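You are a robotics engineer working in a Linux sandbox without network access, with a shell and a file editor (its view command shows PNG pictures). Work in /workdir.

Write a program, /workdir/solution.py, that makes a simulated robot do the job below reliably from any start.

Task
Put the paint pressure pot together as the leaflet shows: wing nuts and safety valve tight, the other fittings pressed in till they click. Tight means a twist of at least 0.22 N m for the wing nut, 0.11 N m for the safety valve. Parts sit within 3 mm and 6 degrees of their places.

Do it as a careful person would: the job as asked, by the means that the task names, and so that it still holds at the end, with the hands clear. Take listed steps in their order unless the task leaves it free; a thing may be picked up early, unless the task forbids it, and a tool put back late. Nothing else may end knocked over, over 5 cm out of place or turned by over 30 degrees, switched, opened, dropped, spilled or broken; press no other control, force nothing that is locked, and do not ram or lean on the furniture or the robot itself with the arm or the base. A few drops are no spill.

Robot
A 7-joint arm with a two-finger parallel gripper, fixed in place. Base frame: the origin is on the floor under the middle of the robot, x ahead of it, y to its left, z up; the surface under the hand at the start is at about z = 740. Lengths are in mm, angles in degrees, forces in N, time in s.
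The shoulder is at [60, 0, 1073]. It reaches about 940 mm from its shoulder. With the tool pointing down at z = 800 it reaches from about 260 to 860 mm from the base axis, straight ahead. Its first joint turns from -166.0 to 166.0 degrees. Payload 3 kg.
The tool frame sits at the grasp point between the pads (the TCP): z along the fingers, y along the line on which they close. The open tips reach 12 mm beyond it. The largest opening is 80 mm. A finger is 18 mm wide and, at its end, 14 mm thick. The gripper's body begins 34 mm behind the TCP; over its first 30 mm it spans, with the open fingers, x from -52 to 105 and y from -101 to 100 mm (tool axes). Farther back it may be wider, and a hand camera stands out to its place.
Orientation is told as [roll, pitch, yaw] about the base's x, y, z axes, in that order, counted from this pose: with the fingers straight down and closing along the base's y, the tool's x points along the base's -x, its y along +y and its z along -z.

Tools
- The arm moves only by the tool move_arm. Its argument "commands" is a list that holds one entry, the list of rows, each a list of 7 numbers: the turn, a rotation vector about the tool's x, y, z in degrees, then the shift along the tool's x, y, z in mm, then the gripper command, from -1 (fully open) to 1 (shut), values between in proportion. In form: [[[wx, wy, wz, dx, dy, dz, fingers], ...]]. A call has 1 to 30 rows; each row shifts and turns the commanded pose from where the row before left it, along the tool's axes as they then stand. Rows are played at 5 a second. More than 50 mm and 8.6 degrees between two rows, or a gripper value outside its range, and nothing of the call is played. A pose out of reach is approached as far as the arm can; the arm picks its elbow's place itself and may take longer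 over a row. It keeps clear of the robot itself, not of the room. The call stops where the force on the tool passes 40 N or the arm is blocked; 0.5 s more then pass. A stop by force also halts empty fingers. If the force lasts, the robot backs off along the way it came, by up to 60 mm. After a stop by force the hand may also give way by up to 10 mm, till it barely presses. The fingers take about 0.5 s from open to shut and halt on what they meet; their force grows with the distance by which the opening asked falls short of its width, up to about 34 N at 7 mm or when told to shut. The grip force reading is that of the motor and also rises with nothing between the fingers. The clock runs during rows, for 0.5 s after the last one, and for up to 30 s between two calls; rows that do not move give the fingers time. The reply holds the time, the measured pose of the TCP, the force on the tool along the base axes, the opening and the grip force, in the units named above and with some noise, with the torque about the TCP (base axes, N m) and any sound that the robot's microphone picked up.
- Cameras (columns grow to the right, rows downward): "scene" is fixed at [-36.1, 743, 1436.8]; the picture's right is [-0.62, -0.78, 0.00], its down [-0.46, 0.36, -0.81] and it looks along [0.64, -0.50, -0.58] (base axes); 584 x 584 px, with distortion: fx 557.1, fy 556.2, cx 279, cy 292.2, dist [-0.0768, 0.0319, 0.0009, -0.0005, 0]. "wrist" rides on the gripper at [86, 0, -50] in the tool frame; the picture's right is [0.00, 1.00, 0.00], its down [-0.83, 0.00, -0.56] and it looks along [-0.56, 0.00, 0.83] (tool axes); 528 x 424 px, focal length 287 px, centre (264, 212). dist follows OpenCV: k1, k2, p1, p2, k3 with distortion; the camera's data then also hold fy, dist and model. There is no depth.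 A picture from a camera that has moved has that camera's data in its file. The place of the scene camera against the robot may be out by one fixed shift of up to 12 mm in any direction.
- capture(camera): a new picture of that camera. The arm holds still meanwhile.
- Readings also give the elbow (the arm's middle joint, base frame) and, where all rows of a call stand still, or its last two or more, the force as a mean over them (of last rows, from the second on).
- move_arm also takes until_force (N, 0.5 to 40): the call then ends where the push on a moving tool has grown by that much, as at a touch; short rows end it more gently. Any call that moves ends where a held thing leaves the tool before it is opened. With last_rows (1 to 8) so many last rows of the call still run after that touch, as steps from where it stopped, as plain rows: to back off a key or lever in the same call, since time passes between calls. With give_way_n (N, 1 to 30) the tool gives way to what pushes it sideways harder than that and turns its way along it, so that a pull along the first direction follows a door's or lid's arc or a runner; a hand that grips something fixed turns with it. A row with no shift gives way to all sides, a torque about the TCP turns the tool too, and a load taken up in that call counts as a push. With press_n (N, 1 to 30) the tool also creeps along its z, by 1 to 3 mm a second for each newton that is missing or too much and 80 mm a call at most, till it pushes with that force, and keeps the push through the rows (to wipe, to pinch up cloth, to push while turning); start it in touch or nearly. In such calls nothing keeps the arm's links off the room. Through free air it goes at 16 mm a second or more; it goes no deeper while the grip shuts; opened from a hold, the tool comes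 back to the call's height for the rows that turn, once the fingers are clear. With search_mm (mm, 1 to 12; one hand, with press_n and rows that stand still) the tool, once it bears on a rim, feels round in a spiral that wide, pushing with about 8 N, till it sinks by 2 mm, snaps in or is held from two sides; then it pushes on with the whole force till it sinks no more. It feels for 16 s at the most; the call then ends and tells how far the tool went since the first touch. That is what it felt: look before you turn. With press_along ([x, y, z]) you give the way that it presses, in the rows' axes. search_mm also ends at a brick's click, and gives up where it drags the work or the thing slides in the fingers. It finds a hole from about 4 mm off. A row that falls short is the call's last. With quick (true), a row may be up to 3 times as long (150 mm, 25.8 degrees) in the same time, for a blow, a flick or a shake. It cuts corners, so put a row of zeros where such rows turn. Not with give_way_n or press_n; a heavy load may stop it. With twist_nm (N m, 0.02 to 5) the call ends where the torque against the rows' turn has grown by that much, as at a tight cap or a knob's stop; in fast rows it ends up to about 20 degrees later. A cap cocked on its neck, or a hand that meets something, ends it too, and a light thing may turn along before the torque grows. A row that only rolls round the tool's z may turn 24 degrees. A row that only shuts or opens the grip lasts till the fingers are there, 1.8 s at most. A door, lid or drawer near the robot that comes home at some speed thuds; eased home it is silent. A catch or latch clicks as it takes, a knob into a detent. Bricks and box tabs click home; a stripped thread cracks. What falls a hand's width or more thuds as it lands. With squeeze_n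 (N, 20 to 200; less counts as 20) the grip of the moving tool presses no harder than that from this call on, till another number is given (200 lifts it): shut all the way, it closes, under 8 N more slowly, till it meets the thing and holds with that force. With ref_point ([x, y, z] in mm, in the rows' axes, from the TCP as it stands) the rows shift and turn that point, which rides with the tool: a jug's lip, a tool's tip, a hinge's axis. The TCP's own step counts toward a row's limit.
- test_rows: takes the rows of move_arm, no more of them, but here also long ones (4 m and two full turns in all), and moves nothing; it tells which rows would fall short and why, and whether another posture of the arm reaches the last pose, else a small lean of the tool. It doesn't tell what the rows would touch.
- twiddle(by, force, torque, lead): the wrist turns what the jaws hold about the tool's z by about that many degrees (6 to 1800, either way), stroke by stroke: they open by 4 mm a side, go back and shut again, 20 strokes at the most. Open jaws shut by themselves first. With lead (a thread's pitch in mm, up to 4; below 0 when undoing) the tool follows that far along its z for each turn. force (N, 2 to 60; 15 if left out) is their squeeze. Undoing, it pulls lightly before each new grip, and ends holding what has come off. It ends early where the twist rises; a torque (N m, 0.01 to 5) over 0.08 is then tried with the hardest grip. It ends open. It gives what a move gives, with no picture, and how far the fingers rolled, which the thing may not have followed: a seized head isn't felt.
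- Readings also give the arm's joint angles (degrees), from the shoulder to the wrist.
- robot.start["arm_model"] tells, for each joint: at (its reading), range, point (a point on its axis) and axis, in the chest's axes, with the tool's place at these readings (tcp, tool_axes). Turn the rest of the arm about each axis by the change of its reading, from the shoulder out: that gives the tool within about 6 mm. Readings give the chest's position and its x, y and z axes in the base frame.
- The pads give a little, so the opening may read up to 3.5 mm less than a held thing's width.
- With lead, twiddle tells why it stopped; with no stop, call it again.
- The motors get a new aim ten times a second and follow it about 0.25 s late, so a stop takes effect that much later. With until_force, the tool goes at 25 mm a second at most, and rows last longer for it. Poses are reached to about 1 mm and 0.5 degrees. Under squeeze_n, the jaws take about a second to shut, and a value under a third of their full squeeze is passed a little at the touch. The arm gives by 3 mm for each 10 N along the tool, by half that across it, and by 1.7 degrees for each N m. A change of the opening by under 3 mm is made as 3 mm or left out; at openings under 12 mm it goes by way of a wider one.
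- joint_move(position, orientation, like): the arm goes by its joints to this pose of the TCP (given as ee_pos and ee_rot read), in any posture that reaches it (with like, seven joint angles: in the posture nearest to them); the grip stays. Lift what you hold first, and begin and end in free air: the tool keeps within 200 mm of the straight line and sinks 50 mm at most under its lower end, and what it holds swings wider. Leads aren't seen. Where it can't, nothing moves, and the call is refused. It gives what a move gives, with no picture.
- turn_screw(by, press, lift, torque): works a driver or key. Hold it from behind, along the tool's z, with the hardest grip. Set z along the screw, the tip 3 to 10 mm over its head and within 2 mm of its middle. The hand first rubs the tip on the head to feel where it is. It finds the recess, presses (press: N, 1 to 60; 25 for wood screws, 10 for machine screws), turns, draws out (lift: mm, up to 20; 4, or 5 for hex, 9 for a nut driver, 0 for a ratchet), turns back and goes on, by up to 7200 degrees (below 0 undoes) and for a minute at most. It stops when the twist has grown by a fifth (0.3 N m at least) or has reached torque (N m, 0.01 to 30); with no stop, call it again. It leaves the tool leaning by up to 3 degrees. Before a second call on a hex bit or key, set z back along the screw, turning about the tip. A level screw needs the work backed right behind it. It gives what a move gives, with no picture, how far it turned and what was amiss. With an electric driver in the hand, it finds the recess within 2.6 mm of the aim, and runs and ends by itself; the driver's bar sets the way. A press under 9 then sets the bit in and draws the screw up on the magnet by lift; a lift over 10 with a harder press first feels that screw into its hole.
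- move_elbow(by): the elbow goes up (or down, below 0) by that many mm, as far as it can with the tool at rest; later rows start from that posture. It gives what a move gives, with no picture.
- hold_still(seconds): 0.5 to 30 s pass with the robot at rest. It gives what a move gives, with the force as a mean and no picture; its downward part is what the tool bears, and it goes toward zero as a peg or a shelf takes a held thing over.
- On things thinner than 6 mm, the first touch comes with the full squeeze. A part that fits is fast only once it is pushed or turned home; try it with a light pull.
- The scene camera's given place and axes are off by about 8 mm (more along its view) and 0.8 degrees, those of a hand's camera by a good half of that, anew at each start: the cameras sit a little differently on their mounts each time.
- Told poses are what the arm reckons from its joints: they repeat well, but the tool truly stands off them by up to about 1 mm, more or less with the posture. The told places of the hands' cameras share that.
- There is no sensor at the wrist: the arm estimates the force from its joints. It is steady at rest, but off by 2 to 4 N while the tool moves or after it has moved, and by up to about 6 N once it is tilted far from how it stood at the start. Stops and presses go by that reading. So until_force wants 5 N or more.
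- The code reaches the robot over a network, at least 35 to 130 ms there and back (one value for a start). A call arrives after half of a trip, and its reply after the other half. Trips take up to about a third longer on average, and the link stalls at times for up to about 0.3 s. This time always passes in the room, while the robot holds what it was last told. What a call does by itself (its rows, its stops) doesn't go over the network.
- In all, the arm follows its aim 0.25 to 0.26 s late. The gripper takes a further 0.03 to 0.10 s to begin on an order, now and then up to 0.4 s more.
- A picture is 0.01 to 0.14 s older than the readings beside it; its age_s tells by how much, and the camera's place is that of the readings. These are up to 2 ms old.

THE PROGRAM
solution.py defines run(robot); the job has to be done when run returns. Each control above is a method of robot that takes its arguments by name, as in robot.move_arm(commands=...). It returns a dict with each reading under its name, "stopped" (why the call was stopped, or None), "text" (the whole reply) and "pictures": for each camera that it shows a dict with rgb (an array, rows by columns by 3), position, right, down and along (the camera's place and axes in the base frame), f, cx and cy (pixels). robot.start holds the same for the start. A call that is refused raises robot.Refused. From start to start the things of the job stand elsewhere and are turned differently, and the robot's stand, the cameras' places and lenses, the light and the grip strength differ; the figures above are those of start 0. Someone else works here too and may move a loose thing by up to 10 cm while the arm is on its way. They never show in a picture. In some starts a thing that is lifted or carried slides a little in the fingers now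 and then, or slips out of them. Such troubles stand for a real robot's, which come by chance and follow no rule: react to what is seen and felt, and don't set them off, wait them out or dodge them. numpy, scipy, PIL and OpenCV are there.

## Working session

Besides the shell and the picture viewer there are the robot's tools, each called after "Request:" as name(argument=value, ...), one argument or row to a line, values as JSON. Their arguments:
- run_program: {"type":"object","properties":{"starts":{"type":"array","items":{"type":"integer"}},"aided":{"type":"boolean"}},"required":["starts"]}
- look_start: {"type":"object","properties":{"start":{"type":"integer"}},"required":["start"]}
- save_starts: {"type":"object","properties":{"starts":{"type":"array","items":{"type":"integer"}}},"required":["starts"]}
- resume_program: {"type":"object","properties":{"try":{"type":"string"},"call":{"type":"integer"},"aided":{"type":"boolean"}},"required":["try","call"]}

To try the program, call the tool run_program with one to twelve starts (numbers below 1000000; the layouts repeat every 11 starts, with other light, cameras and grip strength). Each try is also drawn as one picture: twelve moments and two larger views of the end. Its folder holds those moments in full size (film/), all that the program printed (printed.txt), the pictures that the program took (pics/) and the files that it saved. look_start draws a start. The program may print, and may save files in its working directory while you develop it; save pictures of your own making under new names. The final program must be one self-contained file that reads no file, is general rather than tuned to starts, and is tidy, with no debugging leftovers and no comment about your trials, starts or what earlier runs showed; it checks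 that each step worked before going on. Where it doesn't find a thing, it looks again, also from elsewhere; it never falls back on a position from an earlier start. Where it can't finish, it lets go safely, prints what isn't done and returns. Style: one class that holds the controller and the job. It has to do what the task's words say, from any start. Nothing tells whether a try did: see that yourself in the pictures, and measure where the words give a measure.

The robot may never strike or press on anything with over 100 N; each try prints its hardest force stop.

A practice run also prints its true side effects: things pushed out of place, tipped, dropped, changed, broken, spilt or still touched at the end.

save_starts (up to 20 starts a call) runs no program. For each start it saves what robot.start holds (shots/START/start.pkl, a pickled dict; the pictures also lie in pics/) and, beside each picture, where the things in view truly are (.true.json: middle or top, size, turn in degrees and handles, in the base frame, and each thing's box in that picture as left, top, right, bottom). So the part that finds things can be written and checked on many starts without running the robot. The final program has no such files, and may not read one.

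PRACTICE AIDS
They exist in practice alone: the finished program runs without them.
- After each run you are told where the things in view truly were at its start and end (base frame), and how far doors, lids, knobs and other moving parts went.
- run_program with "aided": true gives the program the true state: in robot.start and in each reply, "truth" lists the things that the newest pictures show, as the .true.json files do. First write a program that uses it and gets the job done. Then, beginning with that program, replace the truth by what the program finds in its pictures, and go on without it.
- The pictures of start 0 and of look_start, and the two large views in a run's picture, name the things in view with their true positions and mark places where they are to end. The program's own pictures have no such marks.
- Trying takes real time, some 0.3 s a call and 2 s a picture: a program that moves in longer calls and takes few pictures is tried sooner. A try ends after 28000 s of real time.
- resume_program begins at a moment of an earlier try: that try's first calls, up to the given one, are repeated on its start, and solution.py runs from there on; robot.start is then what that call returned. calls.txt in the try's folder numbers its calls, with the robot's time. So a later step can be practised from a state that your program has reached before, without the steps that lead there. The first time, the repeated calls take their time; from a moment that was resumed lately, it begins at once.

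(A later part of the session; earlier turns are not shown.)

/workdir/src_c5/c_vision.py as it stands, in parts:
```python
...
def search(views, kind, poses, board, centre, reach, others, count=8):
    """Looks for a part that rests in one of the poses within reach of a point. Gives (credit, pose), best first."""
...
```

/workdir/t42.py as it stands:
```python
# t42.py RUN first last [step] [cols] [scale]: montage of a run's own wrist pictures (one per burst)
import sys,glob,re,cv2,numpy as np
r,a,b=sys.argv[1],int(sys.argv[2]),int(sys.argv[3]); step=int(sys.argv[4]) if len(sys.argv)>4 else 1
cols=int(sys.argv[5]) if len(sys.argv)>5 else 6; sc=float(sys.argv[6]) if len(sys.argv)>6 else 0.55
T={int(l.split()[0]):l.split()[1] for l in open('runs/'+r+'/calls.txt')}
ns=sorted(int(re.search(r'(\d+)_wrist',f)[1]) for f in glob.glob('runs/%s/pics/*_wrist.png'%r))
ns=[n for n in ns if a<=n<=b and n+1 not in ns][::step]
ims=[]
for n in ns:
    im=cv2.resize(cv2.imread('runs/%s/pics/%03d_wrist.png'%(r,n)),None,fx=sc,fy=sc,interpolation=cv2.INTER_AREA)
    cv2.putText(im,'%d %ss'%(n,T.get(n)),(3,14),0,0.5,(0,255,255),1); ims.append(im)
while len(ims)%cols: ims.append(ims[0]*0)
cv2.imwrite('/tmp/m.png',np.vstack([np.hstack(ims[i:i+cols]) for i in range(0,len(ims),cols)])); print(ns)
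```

View /tmp/m.png

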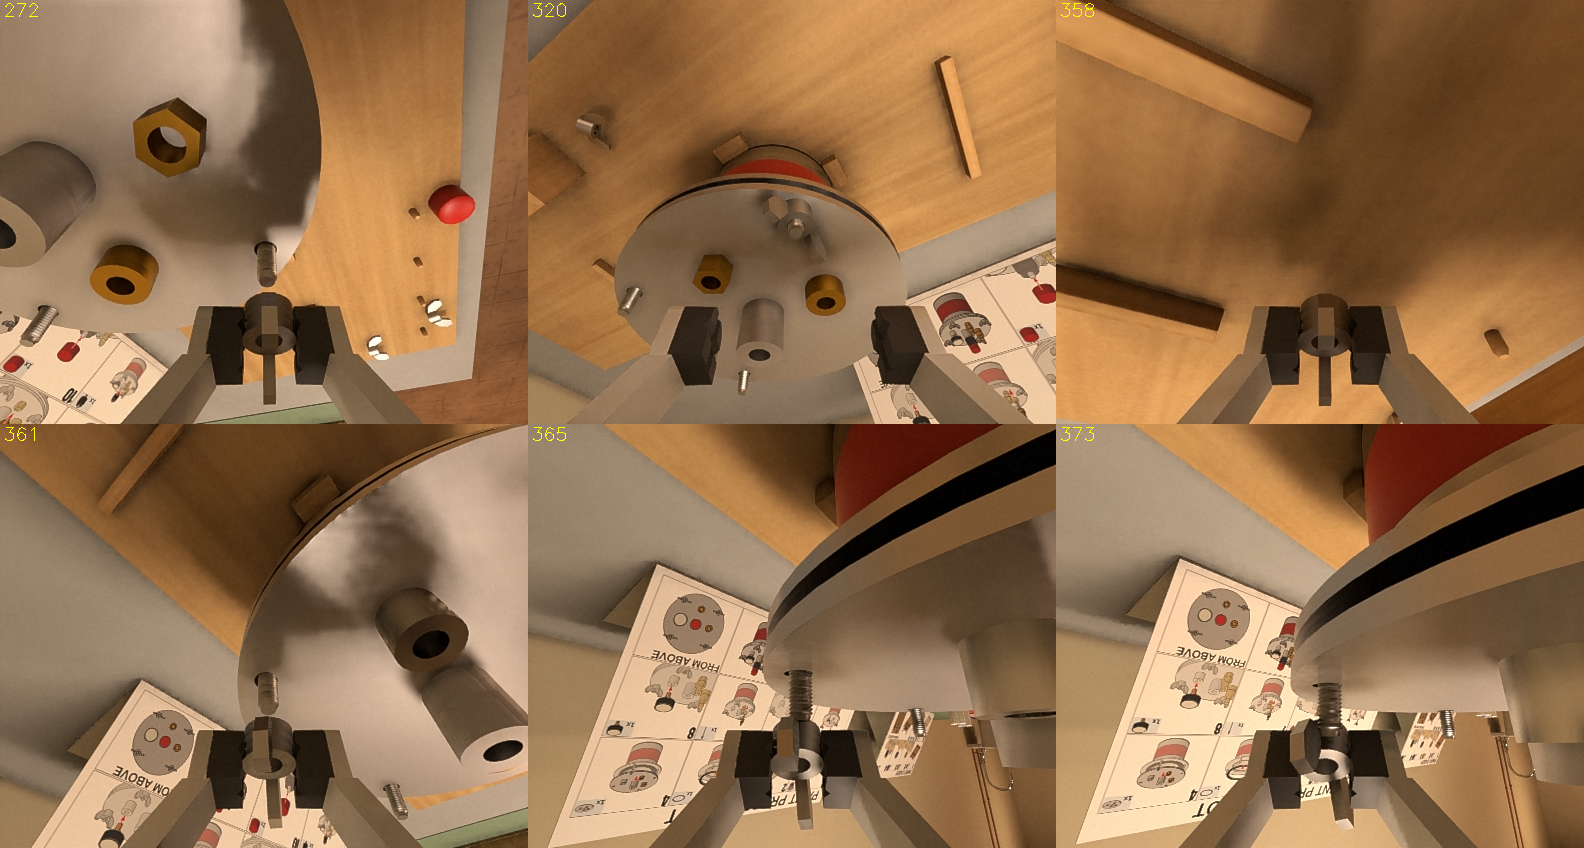

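```bash
cd /workdir && python3 t42.py 044_start129 520 1100 1 8 0.44; cat t36.py; cat dv.py
```

```text
[533, 537, 544, 547, 555, 560, 562, 565, 568, 573, 588, 609, 611, 618, 622, 697, 703, 706, 711, 713, 717, 735, 738, 757, 759, 766, 770, 829, 836, 840, 844, 848, 852, 854, 858, 874, 877, 891, 895, 899, 903, 919, 933, 937, 941, 947, 951, 969, 971, 978, 981]
import glob,re,sys
kind=sys.argv[1]
for r in sorted(sum((glob.glob(a) for a in sys.argv[2:]),[])):
    k=None; s=''
    for l in open(r+'/log.txt'):
        m=re.match(r'\[(\d+)\] pick (\w+) op \S+ hold \[(.*?)\]',l)
        if m: k=m[2]; s='%s %s: %s'%(r[14:],m[1],'/'.join(m[3].split()[::2]))
        m=re.match(r'\[\d+\] look_at_hold (\S+) \[(.*?)\] \[(.*?)\]',l)
        if m: s+=' | %s %s'%(m[1][1:],'/'.join(m[2].split()[::2]))
        if '] feel_for_seat' in l or 'TROUBLE in feel' in l: s+=' S'
        if ('] lower' in l or 'TROUBLE in feel' in l) and k==kind: print(s)
"""dev helpers on top of the src parts"""
import glob,pickle,sys,json
for f in sorted(glob.glob('/workdir/src/[a-c]_*.py')): exec(compile(open(f).read(),f,'exec'))
np.set_printoptions(precision=2,suppress=True,linewidth=170)
D0=np.array([3.37,-2.42,-4.42,-0.05,0.27,-0.21])
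def mount(d): return shifted(turned(np.eye(4),d[3:]),d[:3])
def pk(f,d=D0):
    p=pickle.load(open(f,'rb')); v=make_view(p); v.pose=v.told@mount(d); v.name=f.split('/')[-1]
    v.tool=np.eye(4); v.tool[:3,3],v.tool[:3,:3]=p['pose']; v.opening=p.get('opening',80); v.truth=p.get('truth'); return v
def overlay(v,things,sc=2,crop=None,flip=True):
    im=cv2.resize((255*(v.rgb[...,::-1]/255.)**.7).astype(np.uint8),None,fx=sc,fy=sc,interpolation=cv2.INTER_CUBIC)
    for i,(sh,T) in enumerate(things):
        P,N,_=contour(v,sh,T,[t for j,t in enumerate(things) if j!=i],gap=3)
        if len(P)<2: continue
        uv=project(v,P)[0]; m,c=nearest_edges(v,uv,N,1.5); g=c*np.exp(-.5*(m/.9)**2)
        for u,k in zip(uv,g): cv2.circle(im,tuple(np.clip(((u+.5)*sc-.5)*16,-1e5,1e5).astype(int).tolist()),11,(0,255,0) if k>.4 else (255,0,255),-1,cv2.LINE_AA,4)
    if crop is not None:
        c=((project(v,np.array(crop[0],float))[0])*sc).astype(int); h=crop[1]
        im=cv2.copyMakeBorder(im,h,h,h,h,cv2.BORDER_CONSTANT); c=np.clip(c,0,v.size*sc).astype(int); im=im[c[1]:c[1]+2*h,c[0]:c[0]+2*h]
    return np.ascontiguousarray(im[::-1,::-1]) if flip and v.size[0]!=v.size[1] else im
def sheet(ims,cols,out='/tmp/m.png',labels=None):
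    ims=list(ims)
    for im,l in zip(ims,labels or []): cv2.putText(im,str(l),(3,13),0,.45,(255,255,0),1,cv2.LINE_AA)
    while len(ims)%cols: ims.append(ims[0]*0)
    cv2.imwrite(out,np.vstack([np.hstack(ims[i:i+cols]) for i in range(0,len(ims),cols)]))
def desc(T): return '%s tilt %.1f yaw %.1f'%(T[:3,3].round(1),tilt(T),heading(T[:3,0]))
NAMES = dict(pot='pressure pot', liner='pot liner', gasket='lid gasket', lid='pot lid', nut='wing nut', valve='safety valve',
             tube='pickup tube', gauge='pressure gauge', regulator='air regulator', knob='regulator knob')
def lv(f,mount=None):
    p=pickle.load(open(f,'rb')); v=make_view(p); v.told=v.pose; v.p=p; v.pose=v.told@(p['mount'] if mount is None else mount); v.name=f.split('/')[-2][4:]+'/'+f[-8:-4]; v.n=int(f[-8:-4])
    v.tool=np.eye(4); v.tool[:3,3],v.tool[:3,:3]=p['pose']; v.opening=p['opening']; v.truth=p['truth'] or []
    v.screens=[(fingers(round(v.opening)-2),v.tool),(PALM[:1],v.tool)]; return v
def dataset(run):
    fs=sorted(glob.glob(run+'/v0*.pkl')); last=pickle.load(open(fs[-1],'rb'))
    return [lv(f,last['mount']) for f in fs],last['board']
def truepose(kind,t):
    P=skin_of(SHAPES[kind]); m=(P.min(0)+P.max(0))/2
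    R=frame(yaw=t['yaw']+(0 if kind=='nut' else 90),roll=t['tilt'] if kind=='nut' else 0)
    return shifted(R,np.array(t['centre'])-R[:3,:3]@m)
def plain(v,c,h,sc):
    return overlay(v,[],sc,(c,h))
```

View /tmp/m.png

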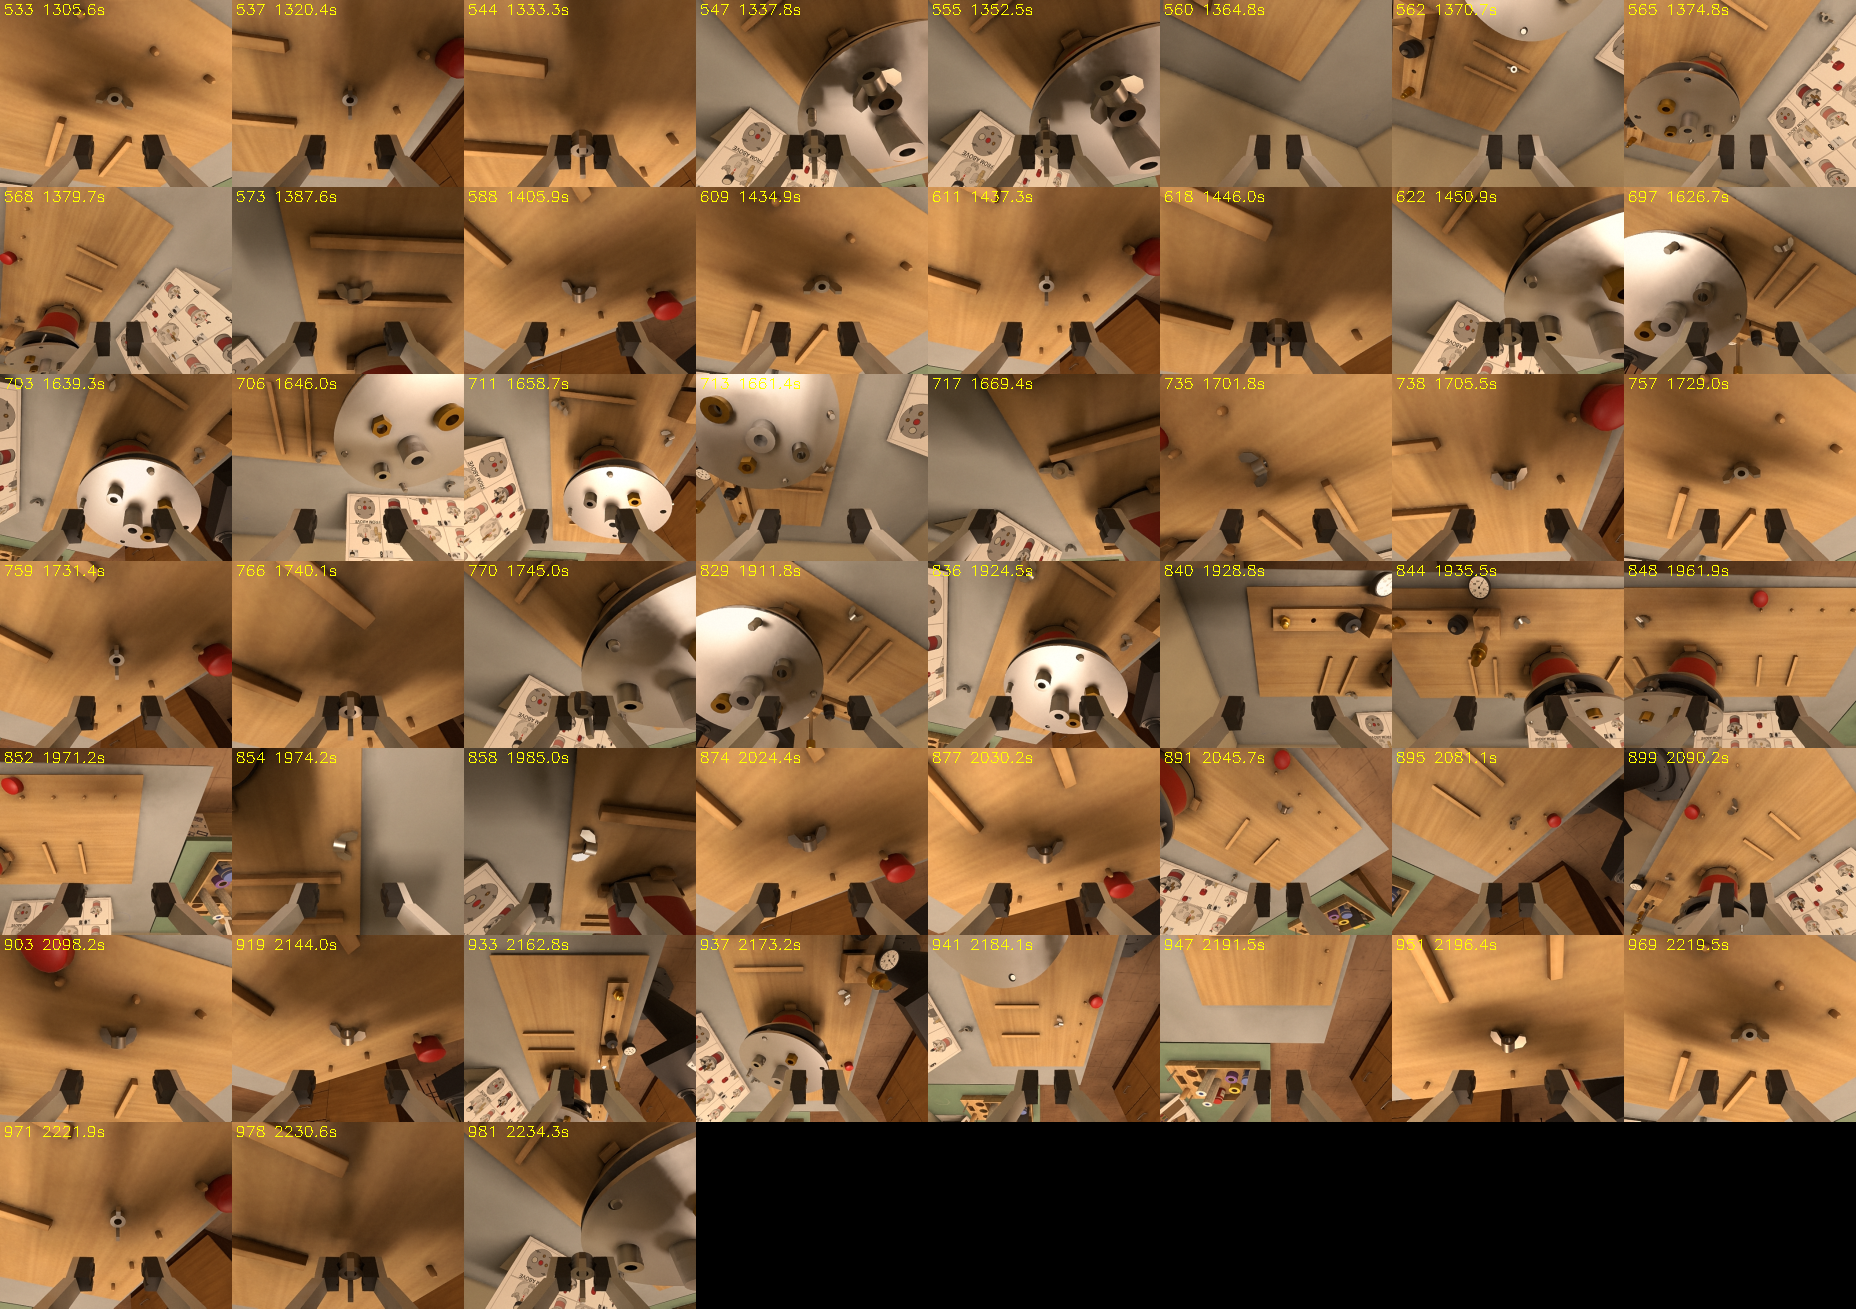

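```bash
cd /workdir && grep capture runs/044_start129/calls.txt | awk '{printf "%s:%s ",$1,$2}' | cut -c1-3000; echo; ls runs/044_start129/pics/*wrist.png | sed 's/.*\///;s/_wrist.png//' | tr '\n' ' ' | cut -c1-1100; ls runs/044_start129/film
```

```text
1:0.1 3:9.9 4:10.0 6:13.6 7:13.7 9:17.6 10:17.7 12:20.0 13:20.1 14:20.3 16:24.2 17:24.3 18:24.5 20:27.9 21:28.1 22:28.2 24:29.7 25:29.8 26:30.0 28:35.6 29:35.8 31:40.4 32:40.5 33:40.6 35:44.2 36:44.4 37:44.5 39:47.9 40:48.1 41:48.2 43:51.0 44:51.1 45:51.3 47:87.5 53:95.9 55:103.6 56:103.8 57:103.9 59:106.4 60:106.5 61:106.7 65:116.4 66:116.6 69:119.8 70:120.0 75:125.4 76:125.6 77:125.7 79:129.9 80:130.0 89:141.1 94:149.8 95:149.9 97:153.9 98:154.1 99:154.2 101:160.7 103:193.6 104:193.8 106:197.1 108:201.1 110:204.2 111:204.4 112:204.6 114:207.9 120:216.2 125:227.7 126:227.8 127:228.0 129:231.2 130:231.4 131:231.5 133:234.7 134:234.9 135:235.0 137:237.9 138:238.0 139:238.2 141:274.3 149:284.6 154:293.6 156:297.7 157:297.8 158:298.0 160:304.5 162:339.8 163:340.0 164:340.1 166:343.1 167:343.2 168:343.4 175:352.5 176:352.7 178:356.9 179:357.1 180:357.2 185:363.3 186:363.5 187:363.6 189:367.3 197:377.3 199:382.4 204:391.9 205:392.1 207:411.3 228:462.6 229:462.7 231:478.3 232:478.5 239:489.5 241:493.4 242:493.6 285:596.0 286:596.1 287:596.3 289:614.3 311:666.6 312:666.8 314:681.5 322:693.4 324:698.3 325:698.5 328:702.9 329:703.1 336:711.8 337:712.0 340:716.3 342:719.2 343:719.3 398:904.5 399:904.7 401:910.0 402:910.1 403:910.3 406:918.6 407:918.7 409:922.5 410:922.6 411:922.8 413:926.2 414:926.3 415:926.5 419:936.3 420:936.5 421:936.6 423:969.2 424:969.3 444:1025.4 445:1025.5 447:1050.7 448:1050.9 465:1101.2 467:1128.8 468:1128.9 488:1183.3 490:1204.4 491:1204.6 498:1215.1 500:1219.7 501:1219.9 507:1228.1 508:1228.2 509:1228.4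 514:1239.5 516:1242.5 518:1245.4 519:1245.5 521:1248.3 522:1248.4 525:1288.0 526:1288.2 540:1325.4 541:1325.5 561:1364.9 563:1370.8 570:1381.2 572:1387.4 573:1387.6 574:1387.7 647:1480.9 648:1481.0 652:1492.2 653:1492.3 654:1492.5 657:1500.4 659:1504.4 660:1504.6 661:1504.7 663:1511.2 666:1549.8 667:1549.9 684:1598.9 686:1608.2 687:1608.3 706:1646.0 708:1652.0 715:1663.0 717:1669.4 718:1669.6 776:1752.2 777:1752.4 781:1764.3 782:1764.5 783:1764.6 786:1773.3 787:1773.4 789:1777.0 790:1777.2 791:1777.3 793:1781.0 794:1781.1 795:1781.2 797:1784.1 798:1784.2 799:1784.4 801:1819.7 804:1843.7 805:1843.8 819:1886.5 820:1886.6 822:1900.0 823:1900.2 835:1924.4 836:1924.5 837:1924.7 839:1928.7 840:1928.8 841:1929.0 843:1935.4 844:1935.5 845:1935.7 847:1961.8 848:1961.9 863:2005.3 864:2005.4 876:2030.0 877:2030.2 878:2030.3 880:2033.5 881:2033.7 882:2033.8 884:2037.0 885:2037.2 886:2037.3 890:2045.5 891:2045.7 892:2045.8 894:2081.0 895:2081.1 913:2124.8 915:2136.7 922:2147.2 924:2152.1 925:2152.2 

000 004 005 007 008 011 012 014 015 016 019 020 021 023 024 025 028 029 030 033 034 036 037 038 041 042 043 046 047 048 050 051 052 055 062 065 066 067 069 070 071 076 077 081 082 088 089 090 092 093 104 110 111 113 114 115 118 121 122 124 126 129 130 131 133 140 146 147 148 150 151 152 154 155 156 158 159 160 163 171 177 179 180 181 183 186 187 188 190 191 192 199 200 202 203 204 210 211 212 214 222 225 230 231 234 257 258 260 261 269 271 272 318 319 320 323 346 347 350 358 360 361 364 365 372 373 376 379 380 439 440 442 443 444 447 448 450 451 452 454 455 456 461 462 463 465 466 487 488 491 492 509 512 513 533 536 537 544 546 547 553 554 555 560 562 564 565 567 568 572 573 587 588 609 611 618 620 621 622 696 697 701 702 703 706 709 710 711 713 716 717 735 737 738 757 759 766 769 770 828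 829 834 835 836 839 840 842 843 844 846 847 848 850 851 852 854 857 858 873 874 876 877 889 890 891 893 894 895 897 898 899 902 903 918 919 931 932 933 935 936 937 939 940 941 945 946 947 950 951 969 971 978 980 981 
00_0s.png
01_36s.png
02_111s.png
03_204s.png
04_359s.png
05_514s.png
06_719s.png
07_986s.png
08_1353s.png
09_1669s.png
10_1962s.png
11_2247s.png
```

```bash
cd /workdir && python3 - <<'P'
s=open('t42.py').read()
s=s.replace("""T={int(l.split()[0]):l.split()[1] for l in open('runs/'+r+'/calls.txt')}""","""C=[l.split() for l in open('runs/'+r+'/calls.txt') if 'capture' in l]
A=sorted(int(re.search(r'/(\\d+)_',f.split('pics')[1])[1]) for f in glob.glob('runs/%s/pics/*.png'%r))[2:]
T={n:'c%s %s'%(c[0],c[1]) for n,c in zip(A,C)}""").replace("print(ns)","print([(n,T.get(n)) for n in ns][:int(__import__('os').environ.get('N',0))])")
open('t42.py','w').write(s)
P
N=20 python3 t42.py 044_start129 540 570 1 4 0.8;  N=20 python3 t42.py 044_start129 355 445 1 4 0.8; sed -n '512,562p' runs/044_start129/calls.txt | awk '{printf "%s:%s%s ",$1,$2,substr($4,1,1)}'
```

```text
[(544, 'c498 1215.1'), (547, 'c501 1219.9'), (555, 'c509 1228.4'), (560, 'c514 1239.5'), (562, 'c516 1242.5'), (565, 'c519 1245.5'), (568, 'c522 1248.4')]
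[(358, 'c322 693.4'), (361, 'c325 698.5'), (365, 'c329 703.1'), (373, 'c337 712.0'), (376, 'c340 716.3'), (380, 'c343 719.3'), (440, 'c399 904.7'), (444, 'c403 910.3')]
512:1234.5m 513:1239.4m 514:1239.5c 515:1242.4m 516:1242.5c 517:1245.2m 518:1245.4c 519:1245.5c 520:1248.2m 521:1248.3c 522:1248.4c 523:1284.9m 524:1287.9m 525:1288.0c 526:1288.2c 527:1296.7m 528:1297.9m 529:1300.2m 530:1301.6m 531:1303.0m 532:1304.5m 533:1305.6m 534:1307.8m 535:1314.5m 536:1319.3m 537:1320.4m 538:1321.4m 539:1325.3m 540:1325.4c 541:1325.5c 542:1329.9m 543:1331.1m 544:1333.3m 545:1334.9m 546:1336.3m 547:1337.8m 548:1339.4m 549:1341.6m 550:1343.1m 551:1345.3m 552:1347.9m 553:1348.9m 554:1350.0m 555:1352.5m 556:1353.3m 557:1356.3m 558:1358.2m 559:1361.0m 560:1364.8m 561:1364.9c 562:1370.7m 
```

```bash
cd /workdir && cat > t43.py <<'P'
import cv2,numpy as np,sys
r='runs/%s/pics/'%sys.argv[1]; cols=int(sys.argv[2]); ns=[int(a) for a in sys.argv[3:]]
ims=[cv2.imread(r+'%03d_wrist.png'%n) for n in ns]
for im,n in zip(ims,ns): cv2.putText(im,str(n),(3,16),0,0.6,(0,255,255),1)
while len(ims)%cols: ims.append(ims[0]*0)
cv2.imwrite('/tmp/m.png',np.vstack([np.hstack(ims[i:i+cols]) for i in range(0,len(ims),cols)]))
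P
python3 t43.py 044_start129 3 444 452 456 547 555 565
```

```text
(no output)
```

View /tmp/m.png

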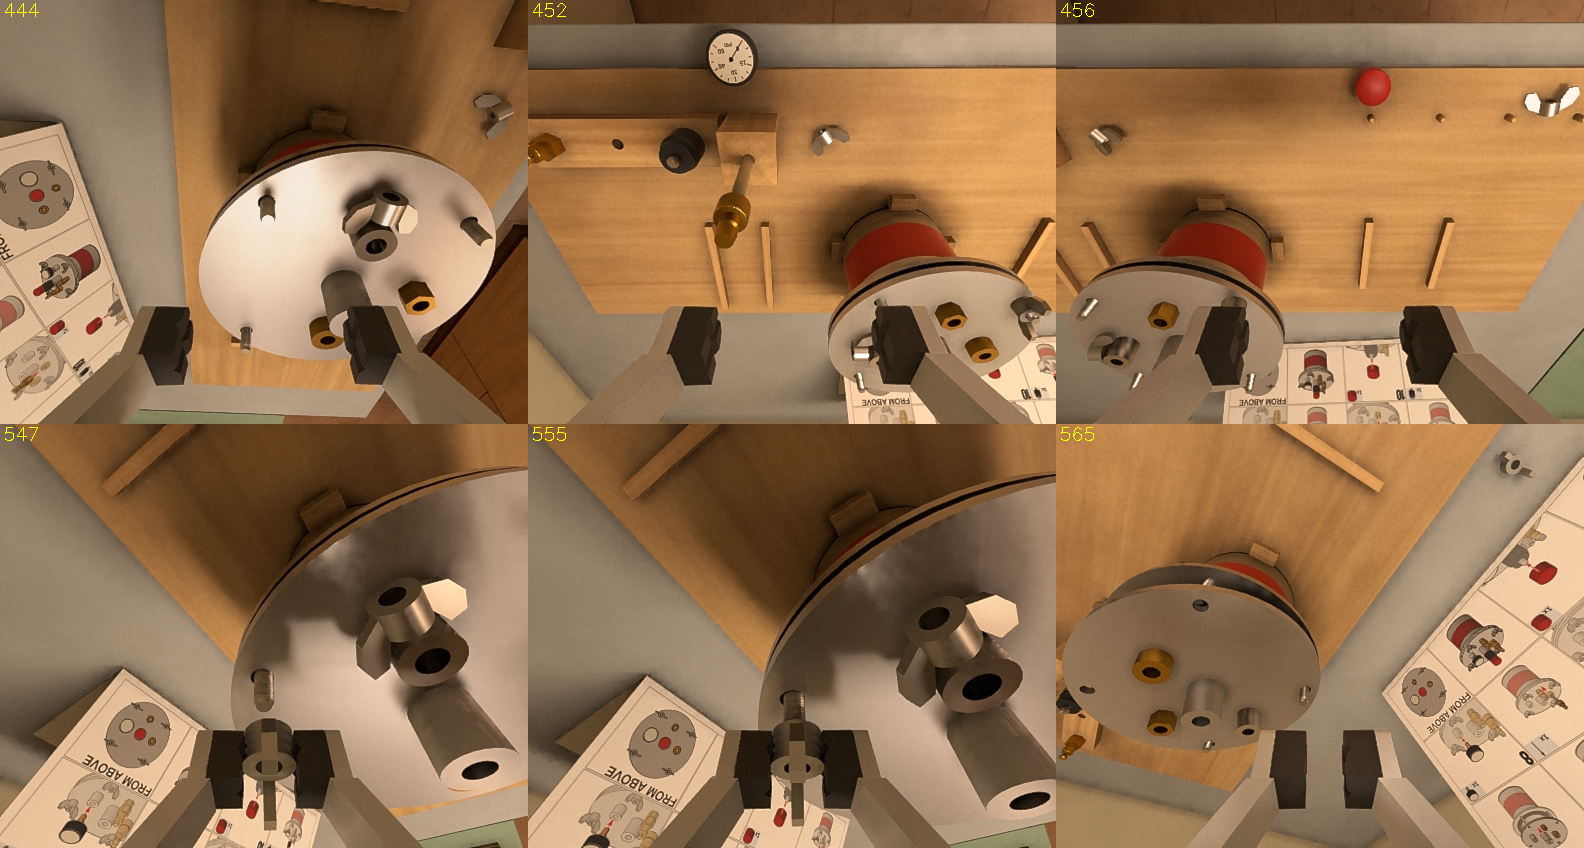

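```bash
cd /workdir && sed -n '500,514p' runs/044_start129/calls.txt | tr '\n' ';'; cat > solution.py <<'P'
def run(robot):
    s = robot.start
    print({k: v for k, v in s.items() if k in ('time_s','ee_pos','ee_rot','ft_force','wrist_torque','opening','stopped','heard','joint angles')})
    print(s.get('text', '')[:700])
    for c in ('scene', 'wrist'):
        r = robot.capture(camera=c)
        print([(t['name'], t['centre'], t['tilt'], t['yaw']) for t in r.get('truth') or [] if t['name'] in ('wing nut', 'pot lid', 'pressure pot')])
P
```

```text
500 1219.7 s capture;501 1219.9 s capture;502 1222.4 s move_arm;503 1223.5 s move_arm;504 1225.0 s move_arm;505 1226.5 s move_arm;506 1228.0 s move_arm;507 1228.1 s capture;508 1228.2 s capture;509 1228.4 s capture;510 1231.2 s move_arm;511 1232.0 s move_arm;512 1234.5 s move_arm;513 1239.4 s move_arm;514 1239.5 s capture;
```

Request:
resume_program(
  try="044_start129",
  call=512,
  aided=true,
)

```text
start 129: the program ran to its end; ended at 1235 s after 2 calls; force stops 0; side effects: none; picture: runs/045_start129/film.png
truly, at the start (base frame, mm): pot liner middle [728.0, 199.0, 810.0], turned 2.0 degrees; lid gasket middle [531.0, 383.0, 766.0], turned -45.0 degrees; pot lid middle [202.0, 676.0, 782.0], turned -45.0 degrees; wing nut middle [90.0, 778.0, 760.0], turned 18.0 degrees; wing nut middle [-20.0, 613.0, 760.0], turned -31.0 degrees; wing nut middle [1.0, 710.0, 760.0], turned -39.0 degrees; wing nut middle [319.0, 324.0, 760.0], turned 171.0 degrees; pickup tube middle [375.0, 269.0, 837.0], turned -45.0 degrees; air regulator middle [421.0, 223.0, 789.0], turned -45.0 degrees; regulator knob middle [94.0, 479.0, 763.0], turned 165.0 degrees; pressure gauge middle [330.0, 208.0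, 761.0], turned -38.0 degrees; safety valve middle [517.0, 128.0, 785.0], turned -45.0 degrees; pressure pot middle [361.0, 496.0, 831.0], turned -45.0 degrees; paint pot board middle [337.0, 471.0, 776.0], turned -45.0 degrees
truly, at the end (base frame, mm): pot liner middle [353.0, 501.0, 819.0], turned -130.0 degrees; lid gasket middle [359.0, 499.0, 888.0], turned 35.0 degrees; pot lid middle [358.0, 504.0, 921.0], turned 19.0 degrees; wing nut middle [319.0, 426.0, 905.0], turned -105.0 degrees; wing nut middle [283.0, 816.0, 751.0], turned -132.0 degrees; wing nut middle [322.0, 326.0, 760.0], turned 170.0 degrees; pickup tube middle [371.0, 273.0, 837.0], turned -41.0 degrees; air regulator middle [418.0, 227.0, 789.0], turned -42.0 degrees; regulator knob middle [92.0, 478.0, 763.0], turned 165.0 degrees; pressure gauge middle [330.0, 208.0, 761.0], turned -38.0 degrees; safety valve middle [515.0, 133.0, 785.0], turned -41.0 degrees; pressure pot middle [354.0, 500.0, 832.0], turned 19.0 degrees; paint pot board middle [329.0, 473.0, 776.0], turned -44.0 degrees; leaflet middle [473.0, 856.0, 873.0], turned -41.0 degrees
{'stopped': None, 'time_s': 1234.5, 'ee_pos': [443.3, 495.4, 969.9], 'ee_rot': [0.1, -5.9, 102.4], 'ft_force': [-1.0, 1.6, 0.3], 'wrist_torque': [-0.05, -0.07, -0.04], 'opening': 12.1, 'joint angles': [20.9, 20.8, 32.6, 111.2, -8.7, 47.6, -45.3]}
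time_s: 1234.5
ee_pos: [443.3, 495.4, 969.9]
ee_rot: [0.1, -5.9, 102.4]
ft_force: [-1.0, 1.6, 0.3]
wrist_torque: [-0.05, -0.07, -0.04]
opening: 12.1
gripper_force: 0.1
joint angles: [20.9, 20.8, 32.6, 111.2, -8.7, 47.6, -45.3]
elbow: [209.8, 105.0, 1343.9]
joints allow a turn about the tool's z of: [170.0, -190.0]
chest position: [0.1, -0.1, 1073.0]
chest axes: [[1.0, 0.0, 0.0], [0.0, 1.0, 0.0], [0.0, 0.0, 1.0]]
[('pot lid', [355.0, 507.0, 922.0], 12, 18.0), ('wing nut', [316.0, 429.0, 907.0], 2, -105.0), ('wing nut', [283.0, 816.0, 751.0], 0, -132.0), ('wing nut', [322.0, 326.0, 760.0], 90, 170.0), ('pressure pot', [353.0, 502.0, 833.0], 2, 19.0)]
[('pot lid', [355.0, 504.0, 921.0], 11, 19.0), ('wing nut', [316.0, 426.0, 904.0], 1, -105.0), ('wing nut', [283.0, 816.0, 751.0], 0, -132.0), ('wing nut', [322.0, 326.0, 760.0], 90, 170.0), ('pressure pot', [353.0, 500.0, 832.0], 1, 19.0)]
```

Request:
resume_program(
  try="044_start129",
  call=510,
  aided=true,
)

```text
start 129: the program ran to its end; ended at 1231 s after 2 calls; force stops 0; side effects: pp lid is still touched; picture: runs/046_start129/film.png
truly, at the start (base frame, mm): pot liner middle [728.0, 199.0, 810.0], turned 2.0 degrees; lid gasket middle [531.0, 383.0, 766.0], turned -45.0 degrees; pot lid middle [202.0, 676.0, 782.0], turned -45.0 degrees; wing nut middle [90.0, 778.0, 760.0], turned 18.0 degrees; wing nut middle [-20.0, 613.0, 760.0], turned -31.0 degrees; wing nut middle [1.0, 710.0, 760.0], turned -39.0 degrees; wing nut middle [319.0, 324.0, 760.0], turned 171.0 degrees; pickup tube middle [375.0, 269.0, 837.0], turned -45.0 degrees; air regulator middle [421.0, 223.0, 789.0], turned -45.0 degrees; regulator knob middle [94.0, 479.0, 763.0], turned 165.0 degrees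; pressure gauge middle [330.0, 208.0, 761.0], turned -38.0 degrees; safety valve middle [517.0, 128.0, 785.0], turned -45.0 degrees; pressure pot middle [361.0, 496.0, 831.0], turned -45.0 degrees; paint pot board middle [337.0, 471.0, 776.0], turned -45.0 degrees
truly, at the end (base frame, mm): pot liner middle [345.0, 500.0, 825.0], turned -131.0 degrees; lid gasket middle [343.0, 495.0, 895.0], turned 34.0 degrees; pot lid middle [335.0, 499.0, 928.0], turned 18.0 degrees; wing nut middle [301.0, 421.0, 902.0], turned -106.0 degrees; wing nut middle [283.0, 816.0, 751.0], turned -132.0 degrees; wing nut middle [536.0, 429.0, 763.0], turned 53.0 degrees; wing nut middle [322.0, 326.0, 760.0], turned 170.0 degrees; pickup tube middle [371.0, 273.0, 837.0], turned -41.0 degrees; air regulator middle [418.0, 227.0, 789.0], turned -42.0 degrees; regulator knob middle [92.0, 478.0, 763.0], turned 165.0 degrees; pressure gauge middle [330.0, 208.0, 761.0], turned -38.0 degrees; safety valve middle [515.0, 133.0, 785.0], turned -41.0 degrees; pressure pot middle [346.0, 499.0, 838.0], turned 18.0 degrees; paint pot board middle [329.0, 473.0, 776.0], turned -44.0 degrees; leaflet middle [473.0, 856.0, 873.0], turned -41.0 degrees
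{'stopped': None, 'time_s': 1231.2, 'ee_pos': [445.2, 494.0, 929.4], 'ee_rot': [0.1, -5.9, 101.9], 'ft_force': [2.2, 1.2, 0.0], 'wrist_torque': [-0.13, -0.08, -0.12], 'opening': 0.0, 'joint angles': [22.0, 24.5, 30.9, 112.6, -11.2, 42.9, -43.7], 'heard': 'thud, thud'}
time_s: 1231.2
ee_pos: [445.2, 494.0, 929.4]
ee_rot: [0.1, -5.9, 101.9]
ft_force: [2.2, 1.2, 0.0]
wrist_torque: [-0.13, -0.08, -0.12]
opening: 0.0
gripper_force: 25.1
joint angles: [22.0, 24.5, 30.9, 112.6, -11.2, 42.9, -43.7]
elbow: [224.8, 113.0, 1330.9]
joints allow a turn about the tool's z of: [180.0, -190.0]
chest position: [0.2, -0.1, 1073.0]
chest axes: [[1.0, 0.0, -0.0001], [0.0, 1.0, 0.0], [0.0001, 0.0, 1.0]]
heard: thud, thud
[('pot lid', [335.0, 499.0, 928.0], 11, 18.0), ('wing nut', [301.0, 421.0, 902.0], 7, -106.0), ('wing nut', [283.0, 816.0, 751.0], 0, -132.0), ('wing nut', [322.0, 326.0, 760.0], 90, 170.0), ('pressure pot', [346.0, 499.0, 838.0], 7, 18.0)]
[('pot lid', [335.0, 499.0, 928.0], 11, 18.0), ('wing nut', [301.0, 421.0, 902.0], 7, -106.0), ('wing nut', [283.0, 816.0, 751.0], 0, -132.0), ('wing nut', [536.0, 429.0, 763.0], 154, 53.0), ('wing nut', [322.0, 326.0, 760.0], 90, 170.0), ('pressure pot', [346.0, 499.0, 838.0], 7, 18.0)]
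```

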